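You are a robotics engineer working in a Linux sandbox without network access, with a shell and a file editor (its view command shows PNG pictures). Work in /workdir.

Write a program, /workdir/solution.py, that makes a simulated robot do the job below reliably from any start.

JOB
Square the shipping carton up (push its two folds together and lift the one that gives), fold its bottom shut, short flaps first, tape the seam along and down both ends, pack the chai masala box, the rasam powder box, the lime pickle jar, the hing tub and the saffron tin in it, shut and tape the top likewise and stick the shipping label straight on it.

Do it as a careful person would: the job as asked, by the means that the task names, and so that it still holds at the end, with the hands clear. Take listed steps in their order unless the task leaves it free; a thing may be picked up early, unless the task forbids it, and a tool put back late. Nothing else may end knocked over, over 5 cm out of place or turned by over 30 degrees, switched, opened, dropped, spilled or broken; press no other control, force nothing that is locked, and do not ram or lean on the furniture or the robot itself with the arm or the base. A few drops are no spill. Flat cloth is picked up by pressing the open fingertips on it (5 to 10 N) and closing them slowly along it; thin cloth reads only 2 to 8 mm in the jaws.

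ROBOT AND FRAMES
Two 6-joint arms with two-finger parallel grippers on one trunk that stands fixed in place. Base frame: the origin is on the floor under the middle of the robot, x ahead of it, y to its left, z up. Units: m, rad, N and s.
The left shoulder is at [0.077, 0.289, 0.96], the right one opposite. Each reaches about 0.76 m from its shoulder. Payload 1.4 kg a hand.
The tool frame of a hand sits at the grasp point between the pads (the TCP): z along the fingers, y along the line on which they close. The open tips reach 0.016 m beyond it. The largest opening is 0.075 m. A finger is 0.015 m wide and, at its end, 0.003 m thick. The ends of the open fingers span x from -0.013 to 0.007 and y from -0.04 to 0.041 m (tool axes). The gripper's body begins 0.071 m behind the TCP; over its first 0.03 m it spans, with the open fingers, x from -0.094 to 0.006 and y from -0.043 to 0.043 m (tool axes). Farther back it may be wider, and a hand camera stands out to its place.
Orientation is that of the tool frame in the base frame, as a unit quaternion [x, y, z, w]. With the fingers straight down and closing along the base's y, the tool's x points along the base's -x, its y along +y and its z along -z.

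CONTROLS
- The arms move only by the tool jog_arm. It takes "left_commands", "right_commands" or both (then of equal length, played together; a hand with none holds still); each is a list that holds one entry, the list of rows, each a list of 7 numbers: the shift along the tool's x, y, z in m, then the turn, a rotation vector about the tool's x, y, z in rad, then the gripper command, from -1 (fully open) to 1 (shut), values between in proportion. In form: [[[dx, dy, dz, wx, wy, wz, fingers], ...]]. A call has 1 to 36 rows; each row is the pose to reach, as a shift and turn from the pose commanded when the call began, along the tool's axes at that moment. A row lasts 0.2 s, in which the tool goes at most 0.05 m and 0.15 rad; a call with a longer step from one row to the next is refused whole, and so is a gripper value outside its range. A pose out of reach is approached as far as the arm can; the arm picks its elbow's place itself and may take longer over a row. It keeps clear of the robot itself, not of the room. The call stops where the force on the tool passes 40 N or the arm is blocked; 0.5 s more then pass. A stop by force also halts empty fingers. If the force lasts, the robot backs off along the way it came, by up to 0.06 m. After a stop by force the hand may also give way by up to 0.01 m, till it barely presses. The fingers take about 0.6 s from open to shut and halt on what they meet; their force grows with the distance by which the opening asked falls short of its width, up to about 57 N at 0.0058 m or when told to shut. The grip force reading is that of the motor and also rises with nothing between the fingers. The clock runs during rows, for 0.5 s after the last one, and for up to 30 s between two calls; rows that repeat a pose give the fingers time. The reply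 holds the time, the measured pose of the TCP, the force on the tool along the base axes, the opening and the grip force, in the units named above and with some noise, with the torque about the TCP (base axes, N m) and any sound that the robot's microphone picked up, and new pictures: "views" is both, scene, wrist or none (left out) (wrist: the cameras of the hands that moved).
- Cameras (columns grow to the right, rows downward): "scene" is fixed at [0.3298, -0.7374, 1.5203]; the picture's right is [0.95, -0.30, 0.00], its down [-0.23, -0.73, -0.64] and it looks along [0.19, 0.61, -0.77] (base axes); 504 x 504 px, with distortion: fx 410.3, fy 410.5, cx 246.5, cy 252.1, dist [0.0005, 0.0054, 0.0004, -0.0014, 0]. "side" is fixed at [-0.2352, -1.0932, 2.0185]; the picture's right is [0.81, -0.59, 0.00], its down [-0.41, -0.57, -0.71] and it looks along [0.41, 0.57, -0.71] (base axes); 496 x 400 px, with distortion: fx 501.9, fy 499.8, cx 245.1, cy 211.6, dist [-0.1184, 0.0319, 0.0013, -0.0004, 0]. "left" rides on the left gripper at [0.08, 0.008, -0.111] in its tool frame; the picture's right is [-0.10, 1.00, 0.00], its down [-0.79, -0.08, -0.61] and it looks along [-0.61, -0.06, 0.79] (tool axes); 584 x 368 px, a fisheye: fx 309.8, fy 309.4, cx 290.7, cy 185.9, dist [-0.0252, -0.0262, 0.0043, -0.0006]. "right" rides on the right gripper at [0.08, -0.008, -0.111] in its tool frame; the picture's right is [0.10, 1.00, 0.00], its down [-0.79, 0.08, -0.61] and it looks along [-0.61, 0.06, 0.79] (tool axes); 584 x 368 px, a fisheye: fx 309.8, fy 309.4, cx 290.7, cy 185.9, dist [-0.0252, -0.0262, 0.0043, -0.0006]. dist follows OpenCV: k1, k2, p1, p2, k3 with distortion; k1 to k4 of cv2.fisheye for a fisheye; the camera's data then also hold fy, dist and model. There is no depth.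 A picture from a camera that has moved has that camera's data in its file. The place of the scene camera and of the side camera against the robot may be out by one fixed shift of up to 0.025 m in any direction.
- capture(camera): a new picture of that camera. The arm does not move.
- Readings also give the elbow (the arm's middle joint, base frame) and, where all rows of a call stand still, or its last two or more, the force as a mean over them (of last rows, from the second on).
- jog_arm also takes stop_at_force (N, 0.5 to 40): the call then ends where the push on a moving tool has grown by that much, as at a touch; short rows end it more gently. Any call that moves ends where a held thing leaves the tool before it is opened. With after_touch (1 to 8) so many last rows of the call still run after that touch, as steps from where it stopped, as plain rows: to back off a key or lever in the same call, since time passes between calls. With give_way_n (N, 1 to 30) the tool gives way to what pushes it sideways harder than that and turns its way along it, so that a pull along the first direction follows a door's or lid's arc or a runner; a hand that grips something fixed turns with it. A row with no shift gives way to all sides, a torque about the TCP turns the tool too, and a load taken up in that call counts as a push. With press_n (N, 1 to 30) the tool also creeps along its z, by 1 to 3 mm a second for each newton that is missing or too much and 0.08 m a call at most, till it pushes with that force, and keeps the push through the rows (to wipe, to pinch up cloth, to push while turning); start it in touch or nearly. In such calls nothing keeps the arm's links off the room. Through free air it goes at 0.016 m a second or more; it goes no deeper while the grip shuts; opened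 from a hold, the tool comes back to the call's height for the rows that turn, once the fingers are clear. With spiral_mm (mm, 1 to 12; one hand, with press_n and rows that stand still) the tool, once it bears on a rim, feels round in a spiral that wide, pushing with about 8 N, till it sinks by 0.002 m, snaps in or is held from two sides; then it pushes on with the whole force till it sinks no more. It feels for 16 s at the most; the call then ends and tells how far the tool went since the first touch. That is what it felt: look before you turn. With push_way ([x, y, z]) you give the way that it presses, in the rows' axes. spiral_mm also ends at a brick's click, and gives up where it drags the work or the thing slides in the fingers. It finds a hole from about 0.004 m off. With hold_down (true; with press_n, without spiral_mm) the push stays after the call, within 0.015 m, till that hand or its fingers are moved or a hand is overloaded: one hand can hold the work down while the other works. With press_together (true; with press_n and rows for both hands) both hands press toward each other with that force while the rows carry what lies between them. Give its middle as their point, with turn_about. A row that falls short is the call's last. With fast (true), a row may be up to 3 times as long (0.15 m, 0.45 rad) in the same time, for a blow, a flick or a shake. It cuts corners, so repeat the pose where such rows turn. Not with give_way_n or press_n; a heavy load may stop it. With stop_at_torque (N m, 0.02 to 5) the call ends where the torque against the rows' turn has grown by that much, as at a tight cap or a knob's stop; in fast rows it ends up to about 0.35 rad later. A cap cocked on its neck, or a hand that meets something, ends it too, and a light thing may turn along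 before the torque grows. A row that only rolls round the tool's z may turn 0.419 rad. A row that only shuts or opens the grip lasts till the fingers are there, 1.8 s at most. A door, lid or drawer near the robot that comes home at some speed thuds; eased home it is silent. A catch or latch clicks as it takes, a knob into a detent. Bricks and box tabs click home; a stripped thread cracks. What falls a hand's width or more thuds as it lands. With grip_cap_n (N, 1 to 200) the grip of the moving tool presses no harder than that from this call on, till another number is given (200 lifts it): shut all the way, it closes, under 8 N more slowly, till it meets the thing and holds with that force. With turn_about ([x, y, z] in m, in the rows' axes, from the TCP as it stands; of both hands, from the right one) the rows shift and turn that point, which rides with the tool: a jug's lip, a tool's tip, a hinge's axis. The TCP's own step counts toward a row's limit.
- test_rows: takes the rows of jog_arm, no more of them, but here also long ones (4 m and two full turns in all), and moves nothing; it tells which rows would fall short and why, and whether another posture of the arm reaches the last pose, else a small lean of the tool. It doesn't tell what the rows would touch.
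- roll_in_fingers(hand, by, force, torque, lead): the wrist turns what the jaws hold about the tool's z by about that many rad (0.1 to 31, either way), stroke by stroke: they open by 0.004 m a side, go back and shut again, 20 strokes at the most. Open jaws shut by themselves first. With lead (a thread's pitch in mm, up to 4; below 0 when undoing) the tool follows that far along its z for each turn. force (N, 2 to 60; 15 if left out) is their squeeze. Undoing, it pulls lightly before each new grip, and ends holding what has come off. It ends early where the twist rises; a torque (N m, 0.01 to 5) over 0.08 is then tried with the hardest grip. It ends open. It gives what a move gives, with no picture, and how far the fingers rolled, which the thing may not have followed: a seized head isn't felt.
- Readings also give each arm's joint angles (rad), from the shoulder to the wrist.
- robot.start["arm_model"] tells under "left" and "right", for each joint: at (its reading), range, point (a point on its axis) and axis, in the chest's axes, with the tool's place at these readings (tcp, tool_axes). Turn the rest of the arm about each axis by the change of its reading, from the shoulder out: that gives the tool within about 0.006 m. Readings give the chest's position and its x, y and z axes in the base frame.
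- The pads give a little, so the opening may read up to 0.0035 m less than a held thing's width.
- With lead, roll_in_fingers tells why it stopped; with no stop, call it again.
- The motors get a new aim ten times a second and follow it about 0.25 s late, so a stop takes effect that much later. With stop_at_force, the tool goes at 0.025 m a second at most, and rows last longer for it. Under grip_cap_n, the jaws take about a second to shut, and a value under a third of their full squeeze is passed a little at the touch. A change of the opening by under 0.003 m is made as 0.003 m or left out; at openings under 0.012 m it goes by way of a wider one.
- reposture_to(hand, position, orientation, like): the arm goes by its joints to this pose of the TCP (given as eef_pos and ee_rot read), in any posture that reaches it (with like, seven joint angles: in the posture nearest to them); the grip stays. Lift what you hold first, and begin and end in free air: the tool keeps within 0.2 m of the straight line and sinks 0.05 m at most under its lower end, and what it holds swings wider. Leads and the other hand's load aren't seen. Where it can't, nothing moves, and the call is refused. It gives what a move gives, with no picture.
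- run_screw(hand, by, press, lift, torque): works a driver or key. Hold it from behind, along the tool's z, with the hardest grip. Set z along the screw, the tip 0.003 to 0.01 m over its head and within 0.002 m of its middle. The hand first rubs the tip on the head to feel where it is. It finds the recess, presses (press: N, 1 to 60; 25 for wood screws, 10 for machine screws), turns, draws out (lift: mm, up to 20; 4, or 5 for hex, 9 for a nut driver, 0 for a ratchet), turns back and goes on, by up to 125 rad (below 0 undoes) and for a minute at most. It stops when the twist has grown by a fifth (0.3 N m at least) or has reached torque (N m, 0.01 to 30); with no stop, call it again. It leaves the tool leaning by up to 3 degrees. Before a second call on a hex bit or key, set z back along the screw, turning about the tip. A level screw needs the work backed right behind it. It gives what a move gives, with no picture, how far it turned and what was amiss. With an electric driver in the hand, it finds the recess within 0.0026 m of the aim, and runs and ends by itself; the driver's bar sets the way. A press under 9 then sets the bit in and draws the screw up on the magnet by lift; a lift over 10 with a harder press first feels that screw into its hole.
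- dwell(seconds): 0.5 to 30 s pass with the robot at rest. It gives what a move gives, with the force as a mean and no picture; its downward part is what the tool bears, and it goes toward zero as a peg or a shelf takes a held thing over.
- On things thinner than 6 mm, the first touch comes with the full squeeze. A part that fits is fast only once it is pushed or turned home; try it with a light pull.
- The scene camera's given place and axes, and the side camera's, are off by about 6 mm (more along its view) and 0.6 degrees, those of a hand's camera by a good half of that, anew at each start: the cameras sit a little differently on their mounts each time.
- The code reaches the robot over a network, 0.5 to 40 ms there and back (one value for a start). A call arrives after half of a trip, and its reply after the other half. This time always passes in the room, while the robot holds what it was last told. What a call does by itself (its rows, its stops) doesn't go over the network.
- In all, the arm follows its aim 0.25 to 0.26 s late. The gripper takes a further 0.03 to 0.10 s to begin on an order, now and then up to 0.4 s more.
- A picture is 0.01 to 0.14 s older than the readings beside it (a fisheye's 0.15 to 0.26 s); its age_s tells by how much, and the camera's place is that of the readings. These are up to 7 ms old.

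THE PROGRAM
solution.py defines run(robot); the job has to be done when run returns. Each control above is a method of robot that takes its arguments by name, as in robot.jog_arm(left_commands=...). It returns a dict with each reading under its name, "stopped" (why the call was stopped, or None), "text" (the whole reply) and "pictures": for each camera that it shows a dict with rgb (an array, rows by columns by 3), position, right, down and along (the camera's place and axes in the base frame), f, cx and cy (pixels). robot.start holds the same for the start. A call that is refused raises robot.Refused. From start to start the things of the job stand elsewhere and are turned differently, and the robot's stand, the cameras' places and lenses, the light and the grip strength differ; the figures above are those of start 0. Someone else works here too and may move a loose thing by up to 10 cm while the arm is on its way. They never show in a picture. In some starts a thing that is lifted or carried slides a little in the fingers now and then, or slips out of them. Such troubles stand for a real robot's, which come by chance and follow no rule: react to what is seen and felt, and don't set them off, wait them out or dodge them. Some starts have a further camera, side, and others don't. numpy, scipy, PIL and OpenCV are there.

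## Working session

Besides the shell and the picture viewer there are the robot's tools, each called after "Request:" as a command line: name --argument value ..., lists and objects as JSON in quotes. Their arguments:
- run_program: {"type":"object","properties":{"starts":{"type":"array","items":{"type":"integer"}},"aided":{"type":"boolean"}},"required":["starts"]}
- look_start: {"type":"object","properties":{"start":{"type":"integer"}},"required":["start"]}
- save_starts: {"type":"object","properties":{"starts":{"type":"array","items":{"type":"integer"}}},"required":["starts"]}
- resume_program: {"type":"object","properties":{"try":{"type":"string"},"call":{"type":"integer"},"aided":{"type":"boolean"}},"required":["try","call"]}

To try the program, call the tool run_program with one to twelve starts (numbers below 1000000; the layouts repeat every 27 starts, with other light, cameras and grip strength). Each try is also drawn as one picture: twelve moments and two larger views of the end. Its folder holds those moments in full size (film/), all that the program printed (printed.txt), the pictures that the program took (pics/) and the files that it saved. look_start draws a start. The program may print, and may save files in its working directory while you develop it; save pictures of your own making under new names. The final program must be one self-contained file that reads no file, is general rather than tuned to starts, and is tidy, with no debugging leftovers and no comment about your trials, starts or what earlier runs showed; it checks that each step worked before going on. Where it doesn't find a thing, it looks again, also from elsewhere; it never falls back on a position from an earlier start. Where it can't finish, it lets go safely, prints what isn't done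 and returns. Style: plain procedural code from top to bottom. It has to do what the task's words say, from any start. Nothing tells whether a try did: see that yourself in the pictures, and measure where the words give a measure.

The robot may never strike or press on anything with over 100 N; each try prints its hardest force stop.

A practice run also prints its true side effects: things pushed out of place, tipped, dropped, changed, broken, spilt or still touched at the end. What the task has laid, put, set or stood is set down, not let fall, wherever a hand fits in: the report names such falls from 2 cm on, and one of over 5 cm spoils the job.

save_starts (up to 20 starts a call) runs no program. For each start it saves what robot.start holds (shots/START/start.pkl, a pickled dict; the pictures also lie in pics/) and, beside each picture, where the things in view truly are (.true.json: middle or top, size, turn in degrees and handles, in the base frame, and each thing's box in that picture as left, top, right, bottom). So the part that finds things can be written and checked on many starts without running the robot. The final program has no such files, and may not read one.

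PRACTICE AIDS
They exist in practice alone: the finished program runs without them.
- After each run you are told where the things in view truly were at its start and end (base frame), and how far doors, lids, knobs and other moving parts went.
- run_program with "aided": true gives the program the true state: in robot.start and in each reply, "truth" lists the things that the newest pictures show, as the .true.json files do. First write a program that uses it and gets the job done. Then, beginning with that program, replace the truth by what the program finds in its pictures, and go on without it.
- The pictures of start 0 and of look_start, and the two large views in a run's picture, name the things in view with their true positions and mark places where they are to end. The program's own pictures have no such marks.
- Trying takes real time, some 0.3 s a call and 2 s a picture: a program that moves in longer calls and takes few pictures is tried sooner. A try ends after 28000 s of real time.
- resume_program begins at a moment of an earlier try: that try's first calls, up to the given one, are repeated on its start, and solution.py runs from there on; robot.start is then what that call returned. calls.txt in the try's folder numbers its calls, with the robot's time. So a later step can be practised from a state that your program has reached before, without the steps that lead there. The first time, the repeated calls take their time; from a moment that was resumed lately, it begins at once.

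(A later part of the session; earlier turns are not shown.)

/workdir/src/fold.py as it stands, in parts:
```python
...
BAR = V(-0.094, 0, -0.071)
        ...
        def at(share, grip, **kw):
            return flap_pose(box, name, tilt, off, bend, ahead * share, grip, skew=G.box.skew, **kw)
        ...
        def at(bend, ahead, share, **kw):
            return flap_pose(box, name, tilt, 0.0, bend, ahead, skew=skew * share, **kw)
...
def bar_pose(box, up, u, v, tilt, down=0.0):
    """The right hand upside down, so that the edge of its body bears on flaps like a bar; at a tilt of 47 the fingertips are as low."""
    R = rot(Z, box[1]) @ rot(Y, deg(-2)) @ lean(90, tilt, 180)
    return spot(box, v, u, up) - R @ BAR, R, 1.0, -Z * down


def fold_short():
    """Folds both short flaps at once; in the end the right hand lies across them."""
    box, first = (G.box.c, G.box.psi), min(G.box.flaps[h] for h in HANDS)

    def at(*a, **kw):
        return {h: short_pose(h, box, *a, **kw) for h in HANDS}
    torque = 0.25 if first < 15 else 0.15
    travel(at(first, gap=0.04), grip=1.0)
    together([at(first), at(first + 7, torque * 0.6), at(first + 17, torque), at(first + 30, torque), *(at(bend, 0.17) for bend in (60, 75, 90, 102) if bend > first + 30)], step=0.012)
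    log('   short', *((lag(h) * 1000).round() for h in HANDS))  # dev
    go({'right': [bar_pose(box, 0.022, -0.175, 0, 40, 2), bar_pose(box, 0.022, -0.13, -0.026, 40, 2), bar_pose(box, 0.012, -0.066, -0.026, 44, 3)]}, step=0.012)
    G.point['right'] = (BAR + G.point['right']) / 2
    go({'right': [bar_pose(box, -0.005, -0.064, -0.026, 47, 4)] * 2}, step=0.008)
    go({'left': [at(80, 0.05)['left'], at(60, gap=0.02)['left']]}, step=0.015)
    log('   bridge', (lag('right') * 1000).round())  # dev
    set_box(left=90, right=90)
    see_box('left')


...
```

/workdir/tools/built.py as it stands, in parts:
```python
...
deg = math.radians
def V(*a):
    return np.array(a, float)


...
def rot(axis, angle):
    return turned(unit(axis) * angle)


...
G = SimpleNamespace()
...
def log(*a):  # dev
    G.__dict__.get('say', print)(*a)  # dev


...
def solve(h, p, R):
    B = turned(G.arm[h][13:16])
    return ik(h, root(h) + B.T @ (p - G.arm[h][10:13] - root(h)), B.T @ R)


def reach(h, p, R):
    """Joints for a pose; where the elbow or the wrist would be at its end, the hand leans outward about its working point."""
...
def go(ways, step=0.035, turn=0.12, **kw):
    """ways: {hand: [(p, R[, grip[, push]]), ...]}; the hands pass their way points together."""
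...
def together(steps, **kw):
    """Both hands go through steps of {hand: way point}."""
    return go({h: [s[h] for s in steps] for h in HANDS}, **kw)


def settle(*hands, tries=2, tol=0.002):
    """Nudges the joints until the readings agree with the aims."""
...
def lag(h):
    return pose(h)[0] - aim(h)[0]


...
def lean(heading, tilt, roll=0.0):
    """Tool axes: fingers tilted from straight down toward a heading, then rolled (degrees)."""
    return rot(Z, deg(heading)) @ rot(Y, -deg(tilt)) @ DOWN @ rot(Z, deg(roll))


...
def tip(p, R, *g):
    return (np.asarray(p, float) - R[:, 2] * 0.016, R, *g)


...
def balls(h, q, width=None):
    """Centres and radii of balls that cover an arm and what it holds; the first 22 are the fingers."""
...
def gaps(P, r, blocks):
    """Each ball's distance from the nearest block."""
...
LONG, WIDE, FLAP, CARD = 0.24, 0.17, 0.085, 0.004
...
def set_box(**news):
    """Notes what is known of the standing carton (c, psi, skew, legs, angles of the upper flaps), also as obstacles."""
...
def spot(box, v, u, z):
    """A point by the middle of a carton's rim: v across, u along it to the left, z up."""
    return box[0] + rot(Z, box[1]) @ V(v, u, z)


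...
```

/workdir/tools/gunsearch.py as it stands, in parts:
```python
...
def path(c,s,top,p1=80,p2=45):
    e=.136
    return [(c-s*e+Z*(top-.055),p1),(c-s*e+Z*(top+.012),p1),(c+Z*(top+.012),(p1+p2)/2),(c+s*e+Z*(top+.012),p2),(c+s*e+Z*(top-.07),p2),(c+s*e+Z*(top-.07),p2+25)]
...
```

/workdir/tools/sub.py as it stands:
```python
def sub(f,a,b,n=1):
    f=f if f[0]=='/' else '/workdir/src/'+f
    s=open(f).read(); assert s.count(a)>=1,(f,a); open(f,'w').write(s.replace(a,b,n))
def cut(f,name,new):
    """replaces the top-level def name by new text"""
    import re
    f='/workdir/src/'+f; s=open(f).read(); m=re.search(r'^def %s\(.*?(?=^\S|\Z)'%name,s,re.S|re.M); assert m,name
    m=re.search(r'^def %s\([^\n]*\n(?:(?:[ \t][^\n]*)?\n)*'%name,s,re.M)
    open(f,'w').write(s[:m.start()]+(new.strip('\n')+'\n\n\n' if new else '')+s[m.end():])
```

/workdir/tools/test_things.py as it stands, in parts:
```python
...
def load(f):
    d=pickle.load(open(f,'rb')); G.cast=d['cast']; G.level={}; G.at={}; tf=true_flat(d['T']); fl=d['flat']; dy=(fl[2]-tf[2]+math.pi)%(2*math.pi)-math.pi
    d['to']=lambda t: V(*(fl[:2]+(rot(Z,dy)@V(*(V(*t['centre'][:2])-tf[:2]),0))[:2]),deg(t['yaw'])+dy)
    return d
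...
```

```bash
cd /workdir && python3 - <<'E'
import sys; sys.path.insert(0,'tools')
from sub import *
sub('fold.py',"""    go({'right': [bar_pose(box, 0.022, -0.175, 0, 40, 2), bar_pose(box, 0.022, -0.13, -0.026, 40, 2), bar_pose(box, 0.012, -0.066, -0.026, 44, 3)]}, step=0.012)
    G.point['right'] = (BAR + G.point['right']) / 2
    go({'right': [bar_pose(box, -0.005, -0.064, -0.026, 47, 4)] * 2}, step=0.008)
    go({'left': [at(80, 0.05)['left'], at(60, gap=0.02)['left']]}, step=0.015)
""","""    go({'right': [at(80, 0.05)['right'], at(60)['right'], at(45, gap=0.02)['right'], bar_pose(box, 0.085, -0.19, -0.01, 44), bar_pose(box, 0.07, -0.085, -0.026, 47)]}, step=0.02)
    G.point['right'] = BAR
    settle('right')
    go({'right': [bar_pose(box, up, u, -0.026, 46, down) for up, u, down in ((0.045, -0.081, 0), (0.025, -0.072, 1.5), (0.005, -0.067, 2.5), (-0.006, -0.066, 3))]}, step=0.008)
    log('   bar', (lag('right') * 1000).round())  # dev
    G.point['right'] = (BAR + Z * 0.016) / 2
    together([{'left': e, 'right': bar_pose(box, -0.006, -0.066, -0.026, 46, down)} for e, down in ((at(92, 0.1)['left'], 4), (at(80)['left'], 5.5), (at(60, gap=0.02)['left'], 5.5))], step=0.012)
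""")
E
python3 tools/build.py; cat tools/dry.py; LAST=3 V=1 python3 tools/dry.py 5 2>&1 | tail -15
```

```text
"""Kinematic dry run over layouts: dry.py [layouts]; reports the least joint margin and room per stage."""
import sys,os,json,glob,inspect; sys.path.insert(0,'/workdir/tools')
import built as B
from built import *
def truth(s):
    T={}
    for f in glob.glob(f'/workdir/shots/{s}/pics/*.true.json'):
        for t in json.load(open(f))['things']: T[t['name']]=t
    return T
class Quiet:
    def __getattr__(s,n): return lambda *a,**k: None
def dry(s,verbose=False,last=99):
    T=truth(s); st=pickle.load(open(f'/workdir/shots/{s}/start.pkl','rb')); G.__dict__.clear(); begin(SimpleNamespace(start=st)); G.r=dict(G.r); G.spy=Quiet(); G.watchers=[]; out=[]; worst={}; rows=[0]
    G.say=lambda *a: (out.append(' '.join(map(str,a))) if verbose or 'route' in str(a[0]) and a[2]>.005 or 'clear' in a[0] else None)
    b,l=T['shipping carton back wall'],T['shipping carton left wall']; u=unit((V(*l['centre'])-V(*b['centre']))*V(1,1,0)); flat=V(*(V(*b['centre'])+u*.085)[:2],math.atan2(u[1],u[0])-math.pi/2)
    def fdrive(track,again=0,**kw):
        who=[f.function for f in inspect.stack(0) if f.filename.endswith('built.py') and f.function not in('go','together','travel','fingers','settle','ease','rips','press','<genexpr>')][0]
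        for h,tr in track.items():
            for e in tr[::2]+tr[-1:]:
                q=e[0]; G.grip[h]=e[1]; p,R=place_of(h,q); m=min((q-LIM[:,0]).min(),(LIM[:,1]-q).min(),q[2]-.24017); P,r=balls(h,q)
                near={n:gaps(P[22*(n in('table','feeder','label')):],r[22*(n in('table','feeder','label')):],[bl]).min() for n,bl in G.blocks.items() if n[:5] not in('wall ','flap ','carto') and not(n=='table' and len(G.held[h])) and not (who in('pick','put') and n==getattr(G,'cur',None)) and not(who in('take_gun','lay_gun') and n in('gun','handle'))}
                o=other(h); M=whole(o,track[o][min(len(track[o])-1,[id(x) for x in tr].index(id(e)))][0] if o in track else G.q[o]); near['mate']=(np.linalg.norm(P[:,None]-M[0],axis=2)-r[:,None]-M[1]).min()
                n=min(near,key=near.get); w=worst.setdefault((stage[0],who,h[0]),[9,9,'',''])
                if m<w[0]: w[0]=m; w[3]=f'j{np.argmin(np.minimum(q-LIM[:,0]-V(0,0,.205,0,0,0),LIM[:,1]-q))+1}'+(f' {q.round(2)} {p.round(3)}' if 'Q' in os.environ else '')
                if near[n]<w[1]: w[1:3]=near[n],n
            G.q[h]=tr[-1][0]
        rows[0]+=len(tr)+2.5; G.heard+='rip'
        w=getattr(G,'want',.0215); G.r.update(left_width=w if who in('pick','put') else .003,right_width=.0215 if who=='take_gun' else .003,left_grasp_force=58,right_grasp_force=58)
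        return True
    B.drive=fdrive; B.pose=aim; B.settle=lambda *a,**k:None; B.dwell=lambda t:None; B.snap=lambda n:None
    def cal():
        G.empty={h:45 for h in HANDS}; G.q={h:solve(h,*LOOKOUT[h])[0] for h in HANDS}; return flat
    B.calibrate=cal
    edge=EDGE.get(s%27,(.3,.4,-.76,.72))
    B.find_edge=lambda c,ax,lo,hi,al: edge[0] if ax==0 else edge[1] if lo>0 else edge[2]
    B.find_leaflet=lambda c: V(edge[3],-.22,0)
    def thing(c,n,*a):
        G.cur=n
        if n in G.at: return G.at[n]
        t=T.get({'gun':'red tape gun','label':'shipping label'}.get(n,n)) or dict(centre=(flat[0],flat[1]-.32),yaw=10)
        return V(*t['centre'][:2],deg(wrap(t['yaw']+90*(n=='label'))))
    B.spot_thing=B.find_good=thing; B.find_label=lambda c,*a: G.at['label']; B.match=lambda c,sh,x,*a:(x,1,1)
    def sflat(g):
        look(*HANDS); G.blocks['carton']=block((*g[:2],TABLE+.007),g[2],(.272,.41,.014)); return V(*g)
    def sbox(*hands,free=()):
        look(*hands); G.box.sure=1
        for k in free:
            if k in('far','near') : G.box.flaps[k]=90
        return set_box()
    B.see_flat=sflat; B.see_box=sbox; B.see_lying=lambda g:(look(*HANDS) and g,1)
    ocrack,opick=ORIG; B.crack=lambda *a: ocrack(*a) or True
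    def fpick(name,choose):
        def ch(x):
            g=choose(x); G.cur=name
            if g: G.want=g[3]-.001
            return g
        return opick(name,ch)
    B.pick=fpick; stage=[0]
    def fplaces():
        OP()
        if 'WORK' in os.environ: G.work=V(*eval(os.environ['WORK']))
    B.choose_places=fplaces
    def freach(h,p,R):
        q=OR(h,p,R)
        if G.eased>EE:
            who=[f.function for f in inspect.stack(0) if f.filename.endswith('built.py') and f.function not in('go','together','travel','fingers','settle','ease','rips','press','<genexpr>','<dictcomp>')][0]
            k=f'{stage[0]}:{who}/{h[0]}'; eased[k]=max(eased.get(k,0),G.eased)
        return q
    B.reach=freach; eased={}
    try:
        for i,(n,f) in enumerate(STEPS[:last+1]): stage[0]=i; f()
    except Trouble as e: out.append(f'TROUBLE {e} '+str({n[:4]:G.at[n].round(2).tolist() for n in (*GOODS,'label')}))
    bad=[f'{k[0]}:{k[1]}/{k[2]}'+(f' m{v[0]:.2f}{v[3]}' if v[0]<MM else '')+(f' {v[2]}{v[1]*1e3:.0f}' if v[1]<GG else '') for k,v in worst.items() if v[0]<MM or v[1]<GG]
    print(s,vars(G).get('bench'),vars(G).get('work'),f'{rows[0]*.2:.0f}s','|',', '.join(bad),'| eased',' '.join(f'{k}={v}' for k,v in eased.items())); [print('     ',o) for o in out]
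ORIG=(B.crack,B.pick); OP=B.choose_places; OR=B.reach; EE=int(os.environ.get('EE',2)); MM=float(os.environ.get('MM',.085)); GG=float(os.environ.get('GG',.002))
EDGE=pickle.load(open('/workdir/data/edges.pkl','rb')) if os.path.exists('/workdir/data/edges.pkl') else {}
if __name__=='__main__':
    for s in map(int,sys.argv[1:]): dry(s,'V' in os.environ,int(os.environ.get('LAST',99)))
         put rasam powder box 0.055 [0. 0. 0.]
         crack 29 0.417 0.0 0.035
         75 0.329 [0. 0. 0.] [0. 0. 0.]
         150 0.148 [0. 0. 0.] [0. 0. 0.]
         pinch 0.003 58
         pinch right 0.003 58 [0. 0. 0.]
         pinch left 0.003 58 [0. 0. 0.]
         short [0. 0. 0.] [0. 0. 0.]
         bar [0. 0. 0.]
         bridge [0. 0. 0.]
         pinch far 0.003 58 [0. 0. 0.]
         far 40 [0. 0. 0.]
         far shut [0. 0. 0.]
         pinch near 0.003 58 [0. 0. 0.]
         held [0. 0. 0.]
```

```bash
cd /workdir && LAST=3 GG=.012 python3 tools/dry.py 5 2>&1 | head -1; python3 tools/build.py "last=3,watch=(3,),src='082_start5',first=3"; grep "ckpt 3" runs/082_start*/log.txt
```

```text
5 [ 0.47 -0.2 ] [ 0.44 -0.14] 215s | 3:fold_short/l mate10, 3:fold_short/r mate-2 | eased 3:fold_short/r=5
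runs/082_start1/log.txt:[143 231s] == ckpt 3 call 143 12:52:37 cpu 11
runs/082_start12/log.txt:[121 205s] == ckpt 3 call 121 12:51:59 cpu 11
runs/082_start5/log.txt:[111 192s] == ckpt 3 call 111 12:51:33 cpu 10
```

Request:
resume_program --try "082_start5" --call 111 --aided true

```text
start 5: the program ran to its end; ended at 310 s after 53 calls; force stops 0; side effects: order carton is still touched; order carton left bottom is still touched; order carton back bottom is still touched; order carton front bottom is still touched; picture: runs/083_start5/film.png
truly, at the start (base frame, m): shipping carton middle [0.478, -0.105, 0.742], turned -90.0 degrees; chai masala box middle [0.479, 0.19, 0.777], turned -68.0 degrees; shipping carton inside top [0.433, -0.105, 0.828], turned -90.0 degrees; rasam powder box middle [0.333, 0.112, 0.777], turned 81.0 degrees; lime pickle jar middle [0.588, 0.282, 0.775], turned -138.0 degrees; hing tub middle [0.658, 0.027, 0.771], turned -71.0 degrees; saffron tin middle [0.469, 0.352, 0.758], turned 96.0 degrees; shipping label middle [0.603, 0.14, 0.815], turned -90.0 degrees; shipping carton left bottom flap middle [0.388, -0.07, 0.749], turned to 0.0 degrees (shut 90.0, open 0.0); shipping carton front bottom flap middle [0.384, -0.105, 0.742], turned to 0.0 degrees (shut 90.0, open 0.0); shipping carton left wall middle [0.478, -0.07, 0.749], turned to 2.0 degrees (shut 90.0, open 0.0); shipping carton back bottom flap middle [0.384, -0.275, 0.752], turned to 0.0 degrees (shut 90.0, open 0.0); shipping carton right bottom flap middle [0.388, -0.31, 0.745], turned to -0.0 degrees (shut 90.0, open 0.0); shipping carton back wall middle [0.478, -0.275, 0.752], turned to 178.0 degrees (shut 90.0, open 0.0); label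 feeder middle [0.629, 0.14, 0.777], turned -90.0 degrees; shipping carton left top flap middle [0.568, -0.07, 0.749], turned to 0.0 degrees (shut 90.0, open 0.0)
truly, at the end (base frame, m): shipping carton middle [0.421, -0.118, 0.876], turned -80.0 degrees; chai masala box middle [0.479, 0.19, 0.777], turned -68.0 degrees; shipping carton inside top [0.508, -0.104, 0.919], turned -80.0 degrees; rasam powder box middle [0.332, 0.16, 0.777], turned 63.0 degrees; lime pickle jar middle [0.588, 0.282, 0.775], turned -138.0 degrees; hing tub middle [0.376, 0.251, 0.771], turned -122.0 degrees; saffron tin middle [0.469, 0.352, 0.758], turned 96.0 degrees; shipping label middle [0.603, 0.14, 0.815], turned -90.0 degrees; shipping carton left bottom flap middle [0.494, -0.02, 0.902], turned to 115.7 degrees (shut 90.0, open 0.0); shipping carton left wall middle [0.486, 0.018, 0.874], turned to 91.4 degrees (shut 90.0, open 0.0); shipping carton front bottom flap middle [0.438, -0.115, 0.967], turned to 20.6 degrees (shut 90.0, open 0.0); shipping carton back bottom flap middle [0.55, -0.092, 0.924], turned to 89.5 degrees (shut 90.0, open 0.0); shipping carton left top flap middle [0.484, 0.018, 0.784], turned to -0.0 degrees (shut 90.0, open 0.0); shipping carton back wall middle [0.592, -0.085, 0.872], turned to 88.6 degrees (shut 90.0, open 0.0); shipping carton front top flap middle [0.417, -0.119, 0.783], turned to -3.2 degrees (shut 90.0, open 0.0); shipping carton right bottom flap middle [0.519, -0.179, 0.921], turned to 89.7 degrees (shut 90.0, open 0.0)
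truly, parts that move: shipping carton left bottom flap turns from 90 (shut) to 0 (open) degrees: 0 at the start, -0.1 to 137.5 on the way, 115.7 at the end; shipping carton front bottom flap turns from 90 (shut) to 0 (open) degrees: 0 at the start, -4.9 to 34.6 on the way, 20.6 at the end; shipping carton left wall turns from 90 (shut) to 0 (open) degrees: 2 at the start, 2 to 135 on the way, 91.4 at the end; shipping carton back bottom flap turns from 90 (shut) to 0 (open) degrees: 0 at the start, -21.9 to 90.3 on the way, 89.5 at the end; shipping carton right bottom flap turns from 90 (shut) to 0 (open) degrees: -0 at the start, -0 to 117 on the way, 89.7 at the end; shipping carton back wall turns from 90 (shut) to 0 (open) degrees: 178 at the start, 45 to 178 on the way, 88.6 at the end; shipping carton left top flap turns from 90 (shut) to 0 (open) degrees: 0 at the start, 0 to 0 on the way, -0 at the end; shipping carton right wall turns from 90 (shut) to 0 (open) degrees: 2 at the start, 2 to 135 on the way, 91.3 at the end
```

```bash
cd /workdir; cat runs/083_start5/log.txt | cut -c1-190 | sed -n '12,80p'
```

```text
[124 228s]      ~ leftB=24 leftW=87 rightB=25 [0.358, -0.145, 0.876] yaw -88
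[128 228s]    box [ 0.446 -0.143] 2 skew=-3 left=22 1.00/0.98 err [1. 0.] 0 | backB=-6 leftB=24 leftW=87 rightB=25
[129 235s]      ~ backB=-6 leftB=24 leftW=87 rightB=25 [0.358, -0.145, 0.876] yaw -88
[130 239s]      ~ backB=-6 leftB=107 rightB=95 [0.36, -0.146, 0.876] yaw -88
[130 239s]    short [ 6.  0. -6.] [ 5. -1.  8.]
[131 242s]      ~ backB=-6 leftB=110 rightB=49 [0.36, -0.145, 0.876] yaw -88
[133 244s]      ~ backB=-6 leftB=111 rightB=49 [0.36, -0.145, 0.876] yaw -88
[134 247s]      ~ backB=-6 leftB=138 rightB=103 [0.36, -0.139, 0.876] yaw -87
[134 247s]    bar [8. 0. 7.]
[135 249s]      ~ backB=-6 leftB=96 rightB=111 [0.356, -0.133, 0.876] yaw -87
[135 249s]    bridge [ 3.  4. -3.]
[136 254s]      ~ backB=-6 leftB=97 rightB=112 [0.356, -0.133, 0.876] yaw -87
[139 254s]    box [ 0.444 -0.126] 2 0.99/0.96 err [1. 1.] -1 | backB=-6 leftB=97 rightB=112
[141 260s]      ~ backB=-5 leftB=98 rightB=113 [0.356, -0.133, 0.876] yaw -87
[141 260s]    pinch far 0.0027 59.3 [ 2. -2. -8.]
[142 264s]    >> the right forearm leant on something, up to 28 N
[142 264s]      ~ backB=32 frontT=3 leftB=101 rightB=117 [0.367, -0.133, 0.878] yaw -79
[142 264s]    far 40 [ 7.  7. -4.]
[143 266s]    >> the right forearm leant on something, up to 28 N
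[143 266s]      ~ backB=42 leftB=88 rightB=85 [0.366, -0.137, 0.877] yaw -82 tilt 89
[144 268s]      ~ backB=64 leftB=89 rightB=87 [0.364, -0.135, 0.876] yaw -84
[146 271s]      ~ backB=67 leftB=89 rightB=88 [0.366, -0.135, 0.877] yaw -84
[147 273s]      ~ backB=77 rightB=88 [0.372, -0.133, 0.877] yaw -84
[148 275s]      ~  [0.389, -0.132, 0.876] yaw -83 tilt 91
[148 275s]    far shut [ 0. -1. 13.]
[152 280s]    box [ 0.471 -0.112] 5 0.97/0.95 err [-4.  4.] -2 | 
[153 282s]      ~  [0.42, -0.12, 0.876] yaw -81 tilt 91
[155 289s]      ~ frontB=-5 [0.414, -0.121, 0.876] yaw -79 tilt 91
[155 289s]    pinch near 0.003 59.5 [15. -2. -1.]
[156 293s]      ~ frontB=35 [0.417, -0.12, 0.876] yaw -80 tilt 91
[157 296s]      ~ frontB=20 [0.416, -0.119, 0.876] yaw -80 tilt 91
[159 302s]      ~ frontB=20 leftB=115 [0.421, -0.118, 0.876] yaw -80 tilt 91
[159 302s]    held [-24.   0. -20.]
[160 305s]      ~ frontB=21 frontT=-3 leftB=116 [0.421, -0.118, 0.876] yaw -80 tilt 91
[164 310s]    box [ 0.501 -0.098] 12 0.99/0.93 err [-6.  1.] 2 | frontB=21 frontT=-3 leftB=116
[164 310s] == ckpt 4 call 164 13:07:31 cpu 3
```

View /workdir/runs/083_start5/film.png

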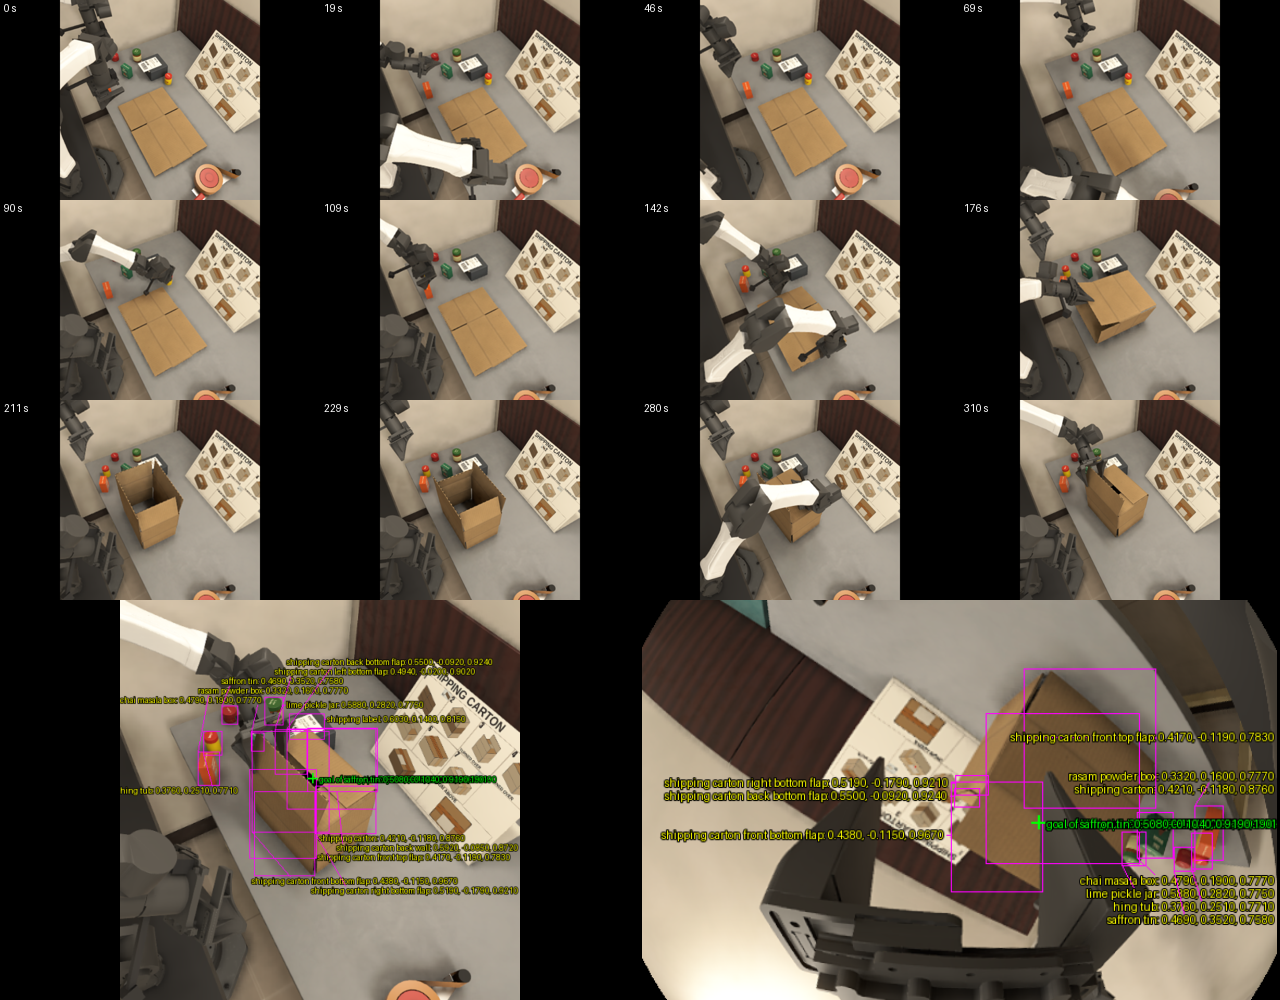

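```bash
cd /workdir && ls runs/083_start5/film runs/083_start5/pics | head -70 | tr '\n' ' '; cat tools/m.py
```

```text
runs/083_start5/film: 00_0s.png 01_19s.png 02_46s.png 03_69s.png 04_90s.png 05_109s.png 06_142s.png 07_176s.png 08_211s.png 09_229s.png 10_280s.png 11_310s.png  runs/083_start5/pics: 136_side.json 136_side.png 144_left.json 144_left.png 145_right.json 145_right.png 146_scene.json 146_scene.png 147_side.json 147_side.png 153_left.json 153_left.png 154_right.json 154_right.png 155_scene.json 155_scene.png 156_side.json 156_side.png 166_left.json 166_left.png 167_scene.json 167_scene.png 168_side.json 168_side.png 180_left.json 180_left.png 181_scene.json 181_scene.png 182_side.json 182_side.png 193_right.json 193_right.png 194_scene.json 194_scene.png 195_side.json 195_side.png #!/usr/bin/env python
# m.py cols spec... ; spec = glob[:x0,y0,x1,y1][:scale]  (last run, or RUN)
import sys,glob,os,cv2,numpy as np
d=sorted(glob.glob('/workdir/runs/'+os.environ.get('RUN','')+'*'))[-1]
if os.path.exists('/workdir/v/a.png'): os.remove('/workdir/v/a.png')
ims=[]
for s in sys.argv[2:]:
    g,*o=s.split(':'); sc=1; box=None
    for e in o:
        if ',' in e: box=list(map(int,e.split(',')))
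        else: sc=float(e)
    for f in sorted(glob.glob(g if g[0]=='/' else f'{d}/pics/{g}.png')):
        im=cv2.imread(f)
        if box: im=im[box[1]:box[3],box[0]:box[2]]
        im=cv2.resize(im,None,fx=sc,fy=sc,interpolation=cv2.INTER_CUBIC if sc>1 else cv2.INTER_AREA)
        cv2.putText(im,os.path.basename(f)[:-4],(2,12),0,.4,(0,255,255),1); ims.append(im)
n=int(sys.argv[1]); rows=[]
for i in range(0,len(ims),n):
    H=max(m.shape[0] for m in ims[i:i+n]); rows.append(np.hstack([np.pad(m,((0,H-m.shape[0]),(0,0),(0,0))) for m in ims[i:i+n]]))
W=max(r.shape[1] for r in rows); a=np.vstack([np.pad(r,((0,0),(0,W-r.shape[1]),(0,0))) for r in rows])
cv2.imwrite('/workdir/v/a.png',a); print(len(ims),a.shape)
```

```bash
cd /workdir && python3 tools/m.py 2 '16[7]_scene:120,110,400,390:2' '18[1]_scene:120,110,400,390:2' '166_left' '180_left'
```

```text
4 (928, 1168, 3)
```

View /workdir/v/a.png

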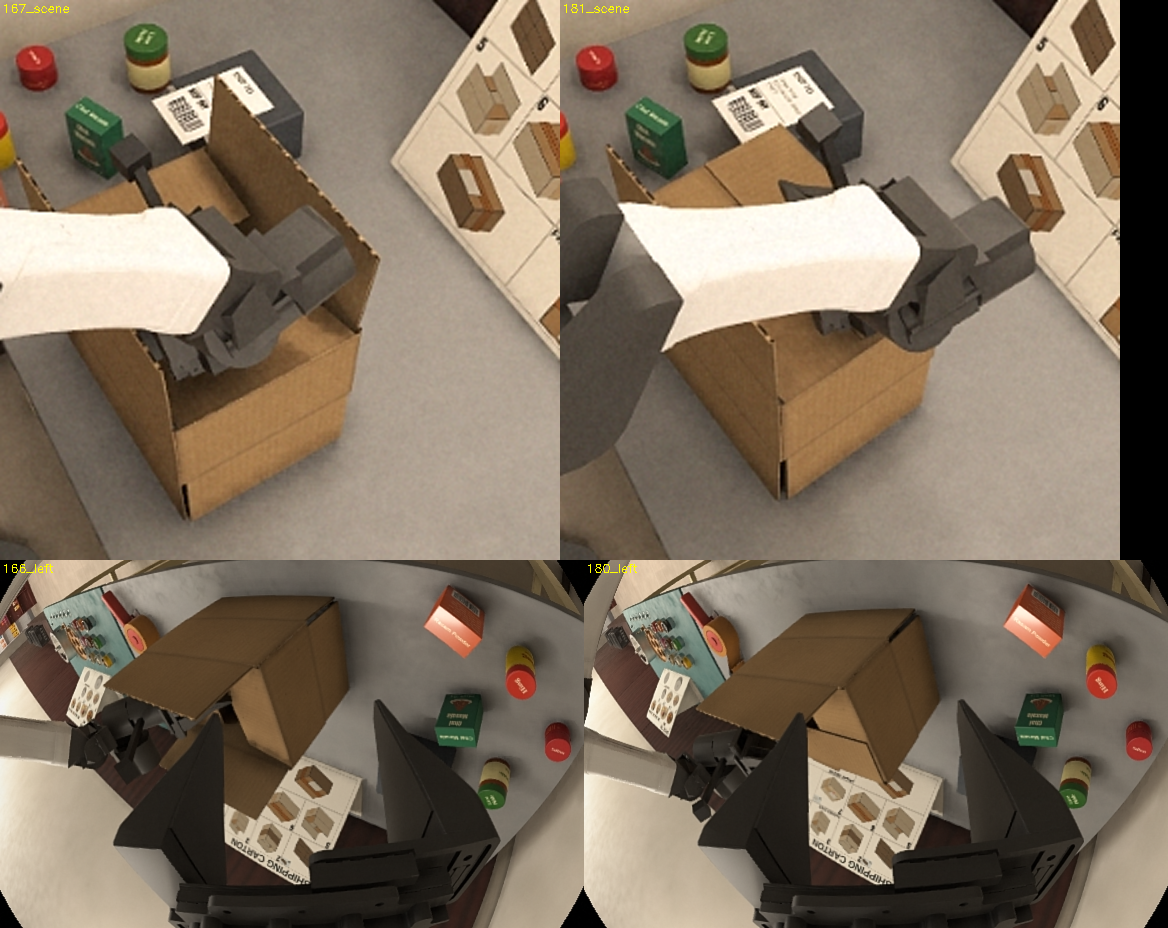

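```bash
cd /workdir
cat > /tmp/t1.py <<'E'
import sys; sys.path.insert(0,'/workdir/tools')
import built as B
from built import *
d=pickle.load(open('/workdir/runs/082_start5/ck_3.pkl','rb')); d.pop('_spy'); G.__dict__.update(d)
B.BAR=V(-.104,0,-.063)
box=(V(.446,-.143,.927),0.0); set_box(c=box[0],psi=0,skew=0,left=90,right=90,far=0,near=0)
def sp(bend,r,v,rx,t=42):
    a=deg(bend); n,up=V(0,math.cos(a),math.sin(a)),V(0,-math.sin(a),math.cos(a))
    return tip(spot(box,*(V(v,LONG/2,-CARD)+up*r+n*.006)),lean(-90,t)@rot(X,deg(rx)))
for r,v,rx,t in ((.06,0,-22,42),(.05,0,-22,42),(.05,.012,-22,42),(.05,.012,-22,52),(.05,0,-22,52),(.05,.012,-10,52),(.06,.012,-10,58),(.05,.012,0,58)):
    ql,m=solve('left',*sp(100,r,v,rx,t)); PL,rl=balls('left',ql,0); out=[]
    for up,u in ((.07,-.085),(.045,-.078),(.025,-.069),(-.004,-.063)):
        q=reach('right',*bar_pose(box,up,u,-.026,42)[:2]); P,rr=balls('right',q,0); D=np.linalg.norm(PL[:,None]-P,axis=2)-rl[:,None]-rr; i,j=np.unravel_index(D.argmin(),D.shape)
        out.append(f'{D.min()*1e3:.0f}({i},{j})')
    print(r,v,rx,t,f'm{m:.2f}',*out,'far flap',(gaps(PL,rl,[G.blocks['flap far']]).min()*1e3).round(),'near',(gaps(PL,rl,[G.blocks['flap near']]).min()*1e3).round(),'| right near',(gaps(P,rr,[G.blocks['flap near']]).min()*1e3).round(),gaps(P,rr,[G.blocks['flap near']]).argmin(), round(solve('right',*bar_pose(box,up,u,-.026,42)[:2])[1],2))
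E
python3 /tmp/t1.py
```

```text
0.06 0 -22 42 m1.25 6(21,11) 6(20,11) -7(17,0) 6(14,2) far flap 79.0 near -1.0 | right near 8.0 22 0.24
0.05 0 -22 42 m1.25 12(21,11) 13(17,0) 1(17,0) 8(14,0) far flap 80.0 near -1.0 | right near 8.0 22 0.24
0.05 0.012 -22 42 m1.23 8(21,11) 12(20,0) 7(17,0) 18(17,2) far flap 68.0 near 11.0 | right near 8.0 22 0.24
0.05 0.012 -22 52 m1.18 23(21,11) 24(20,0) 13(17,0) 19(14,0) far flap 68.0 near 11.0 | right near 8.0 22 0.24
0.05 0 -22 52 m1.20 26(21,11) 22(17,0) 10(17,0) 9(14,0) far flap 80.0 near -1.0 | right near 8.0 22 0.24
0.05 0.012 -10 52 m0.96 32(21,0) 30(17,0) 22(17,0) 25(14,0) far flap 46.0 near 31.0 | right near 8.0 22 0.24
0.06 0.012 -10 58 m0.90 32(21,0) 28(17,0) 18(17,0) 22(14,0) far flap 45.0 near 31.0 | right near 8.0 22 0.24
0.05 0.012 0 58 m0.71 49(21,0) 41(17,0) 33(17,0) 29(14,0) far flap 29.0 near 52.0 | right near 8.0 22 0.24
```

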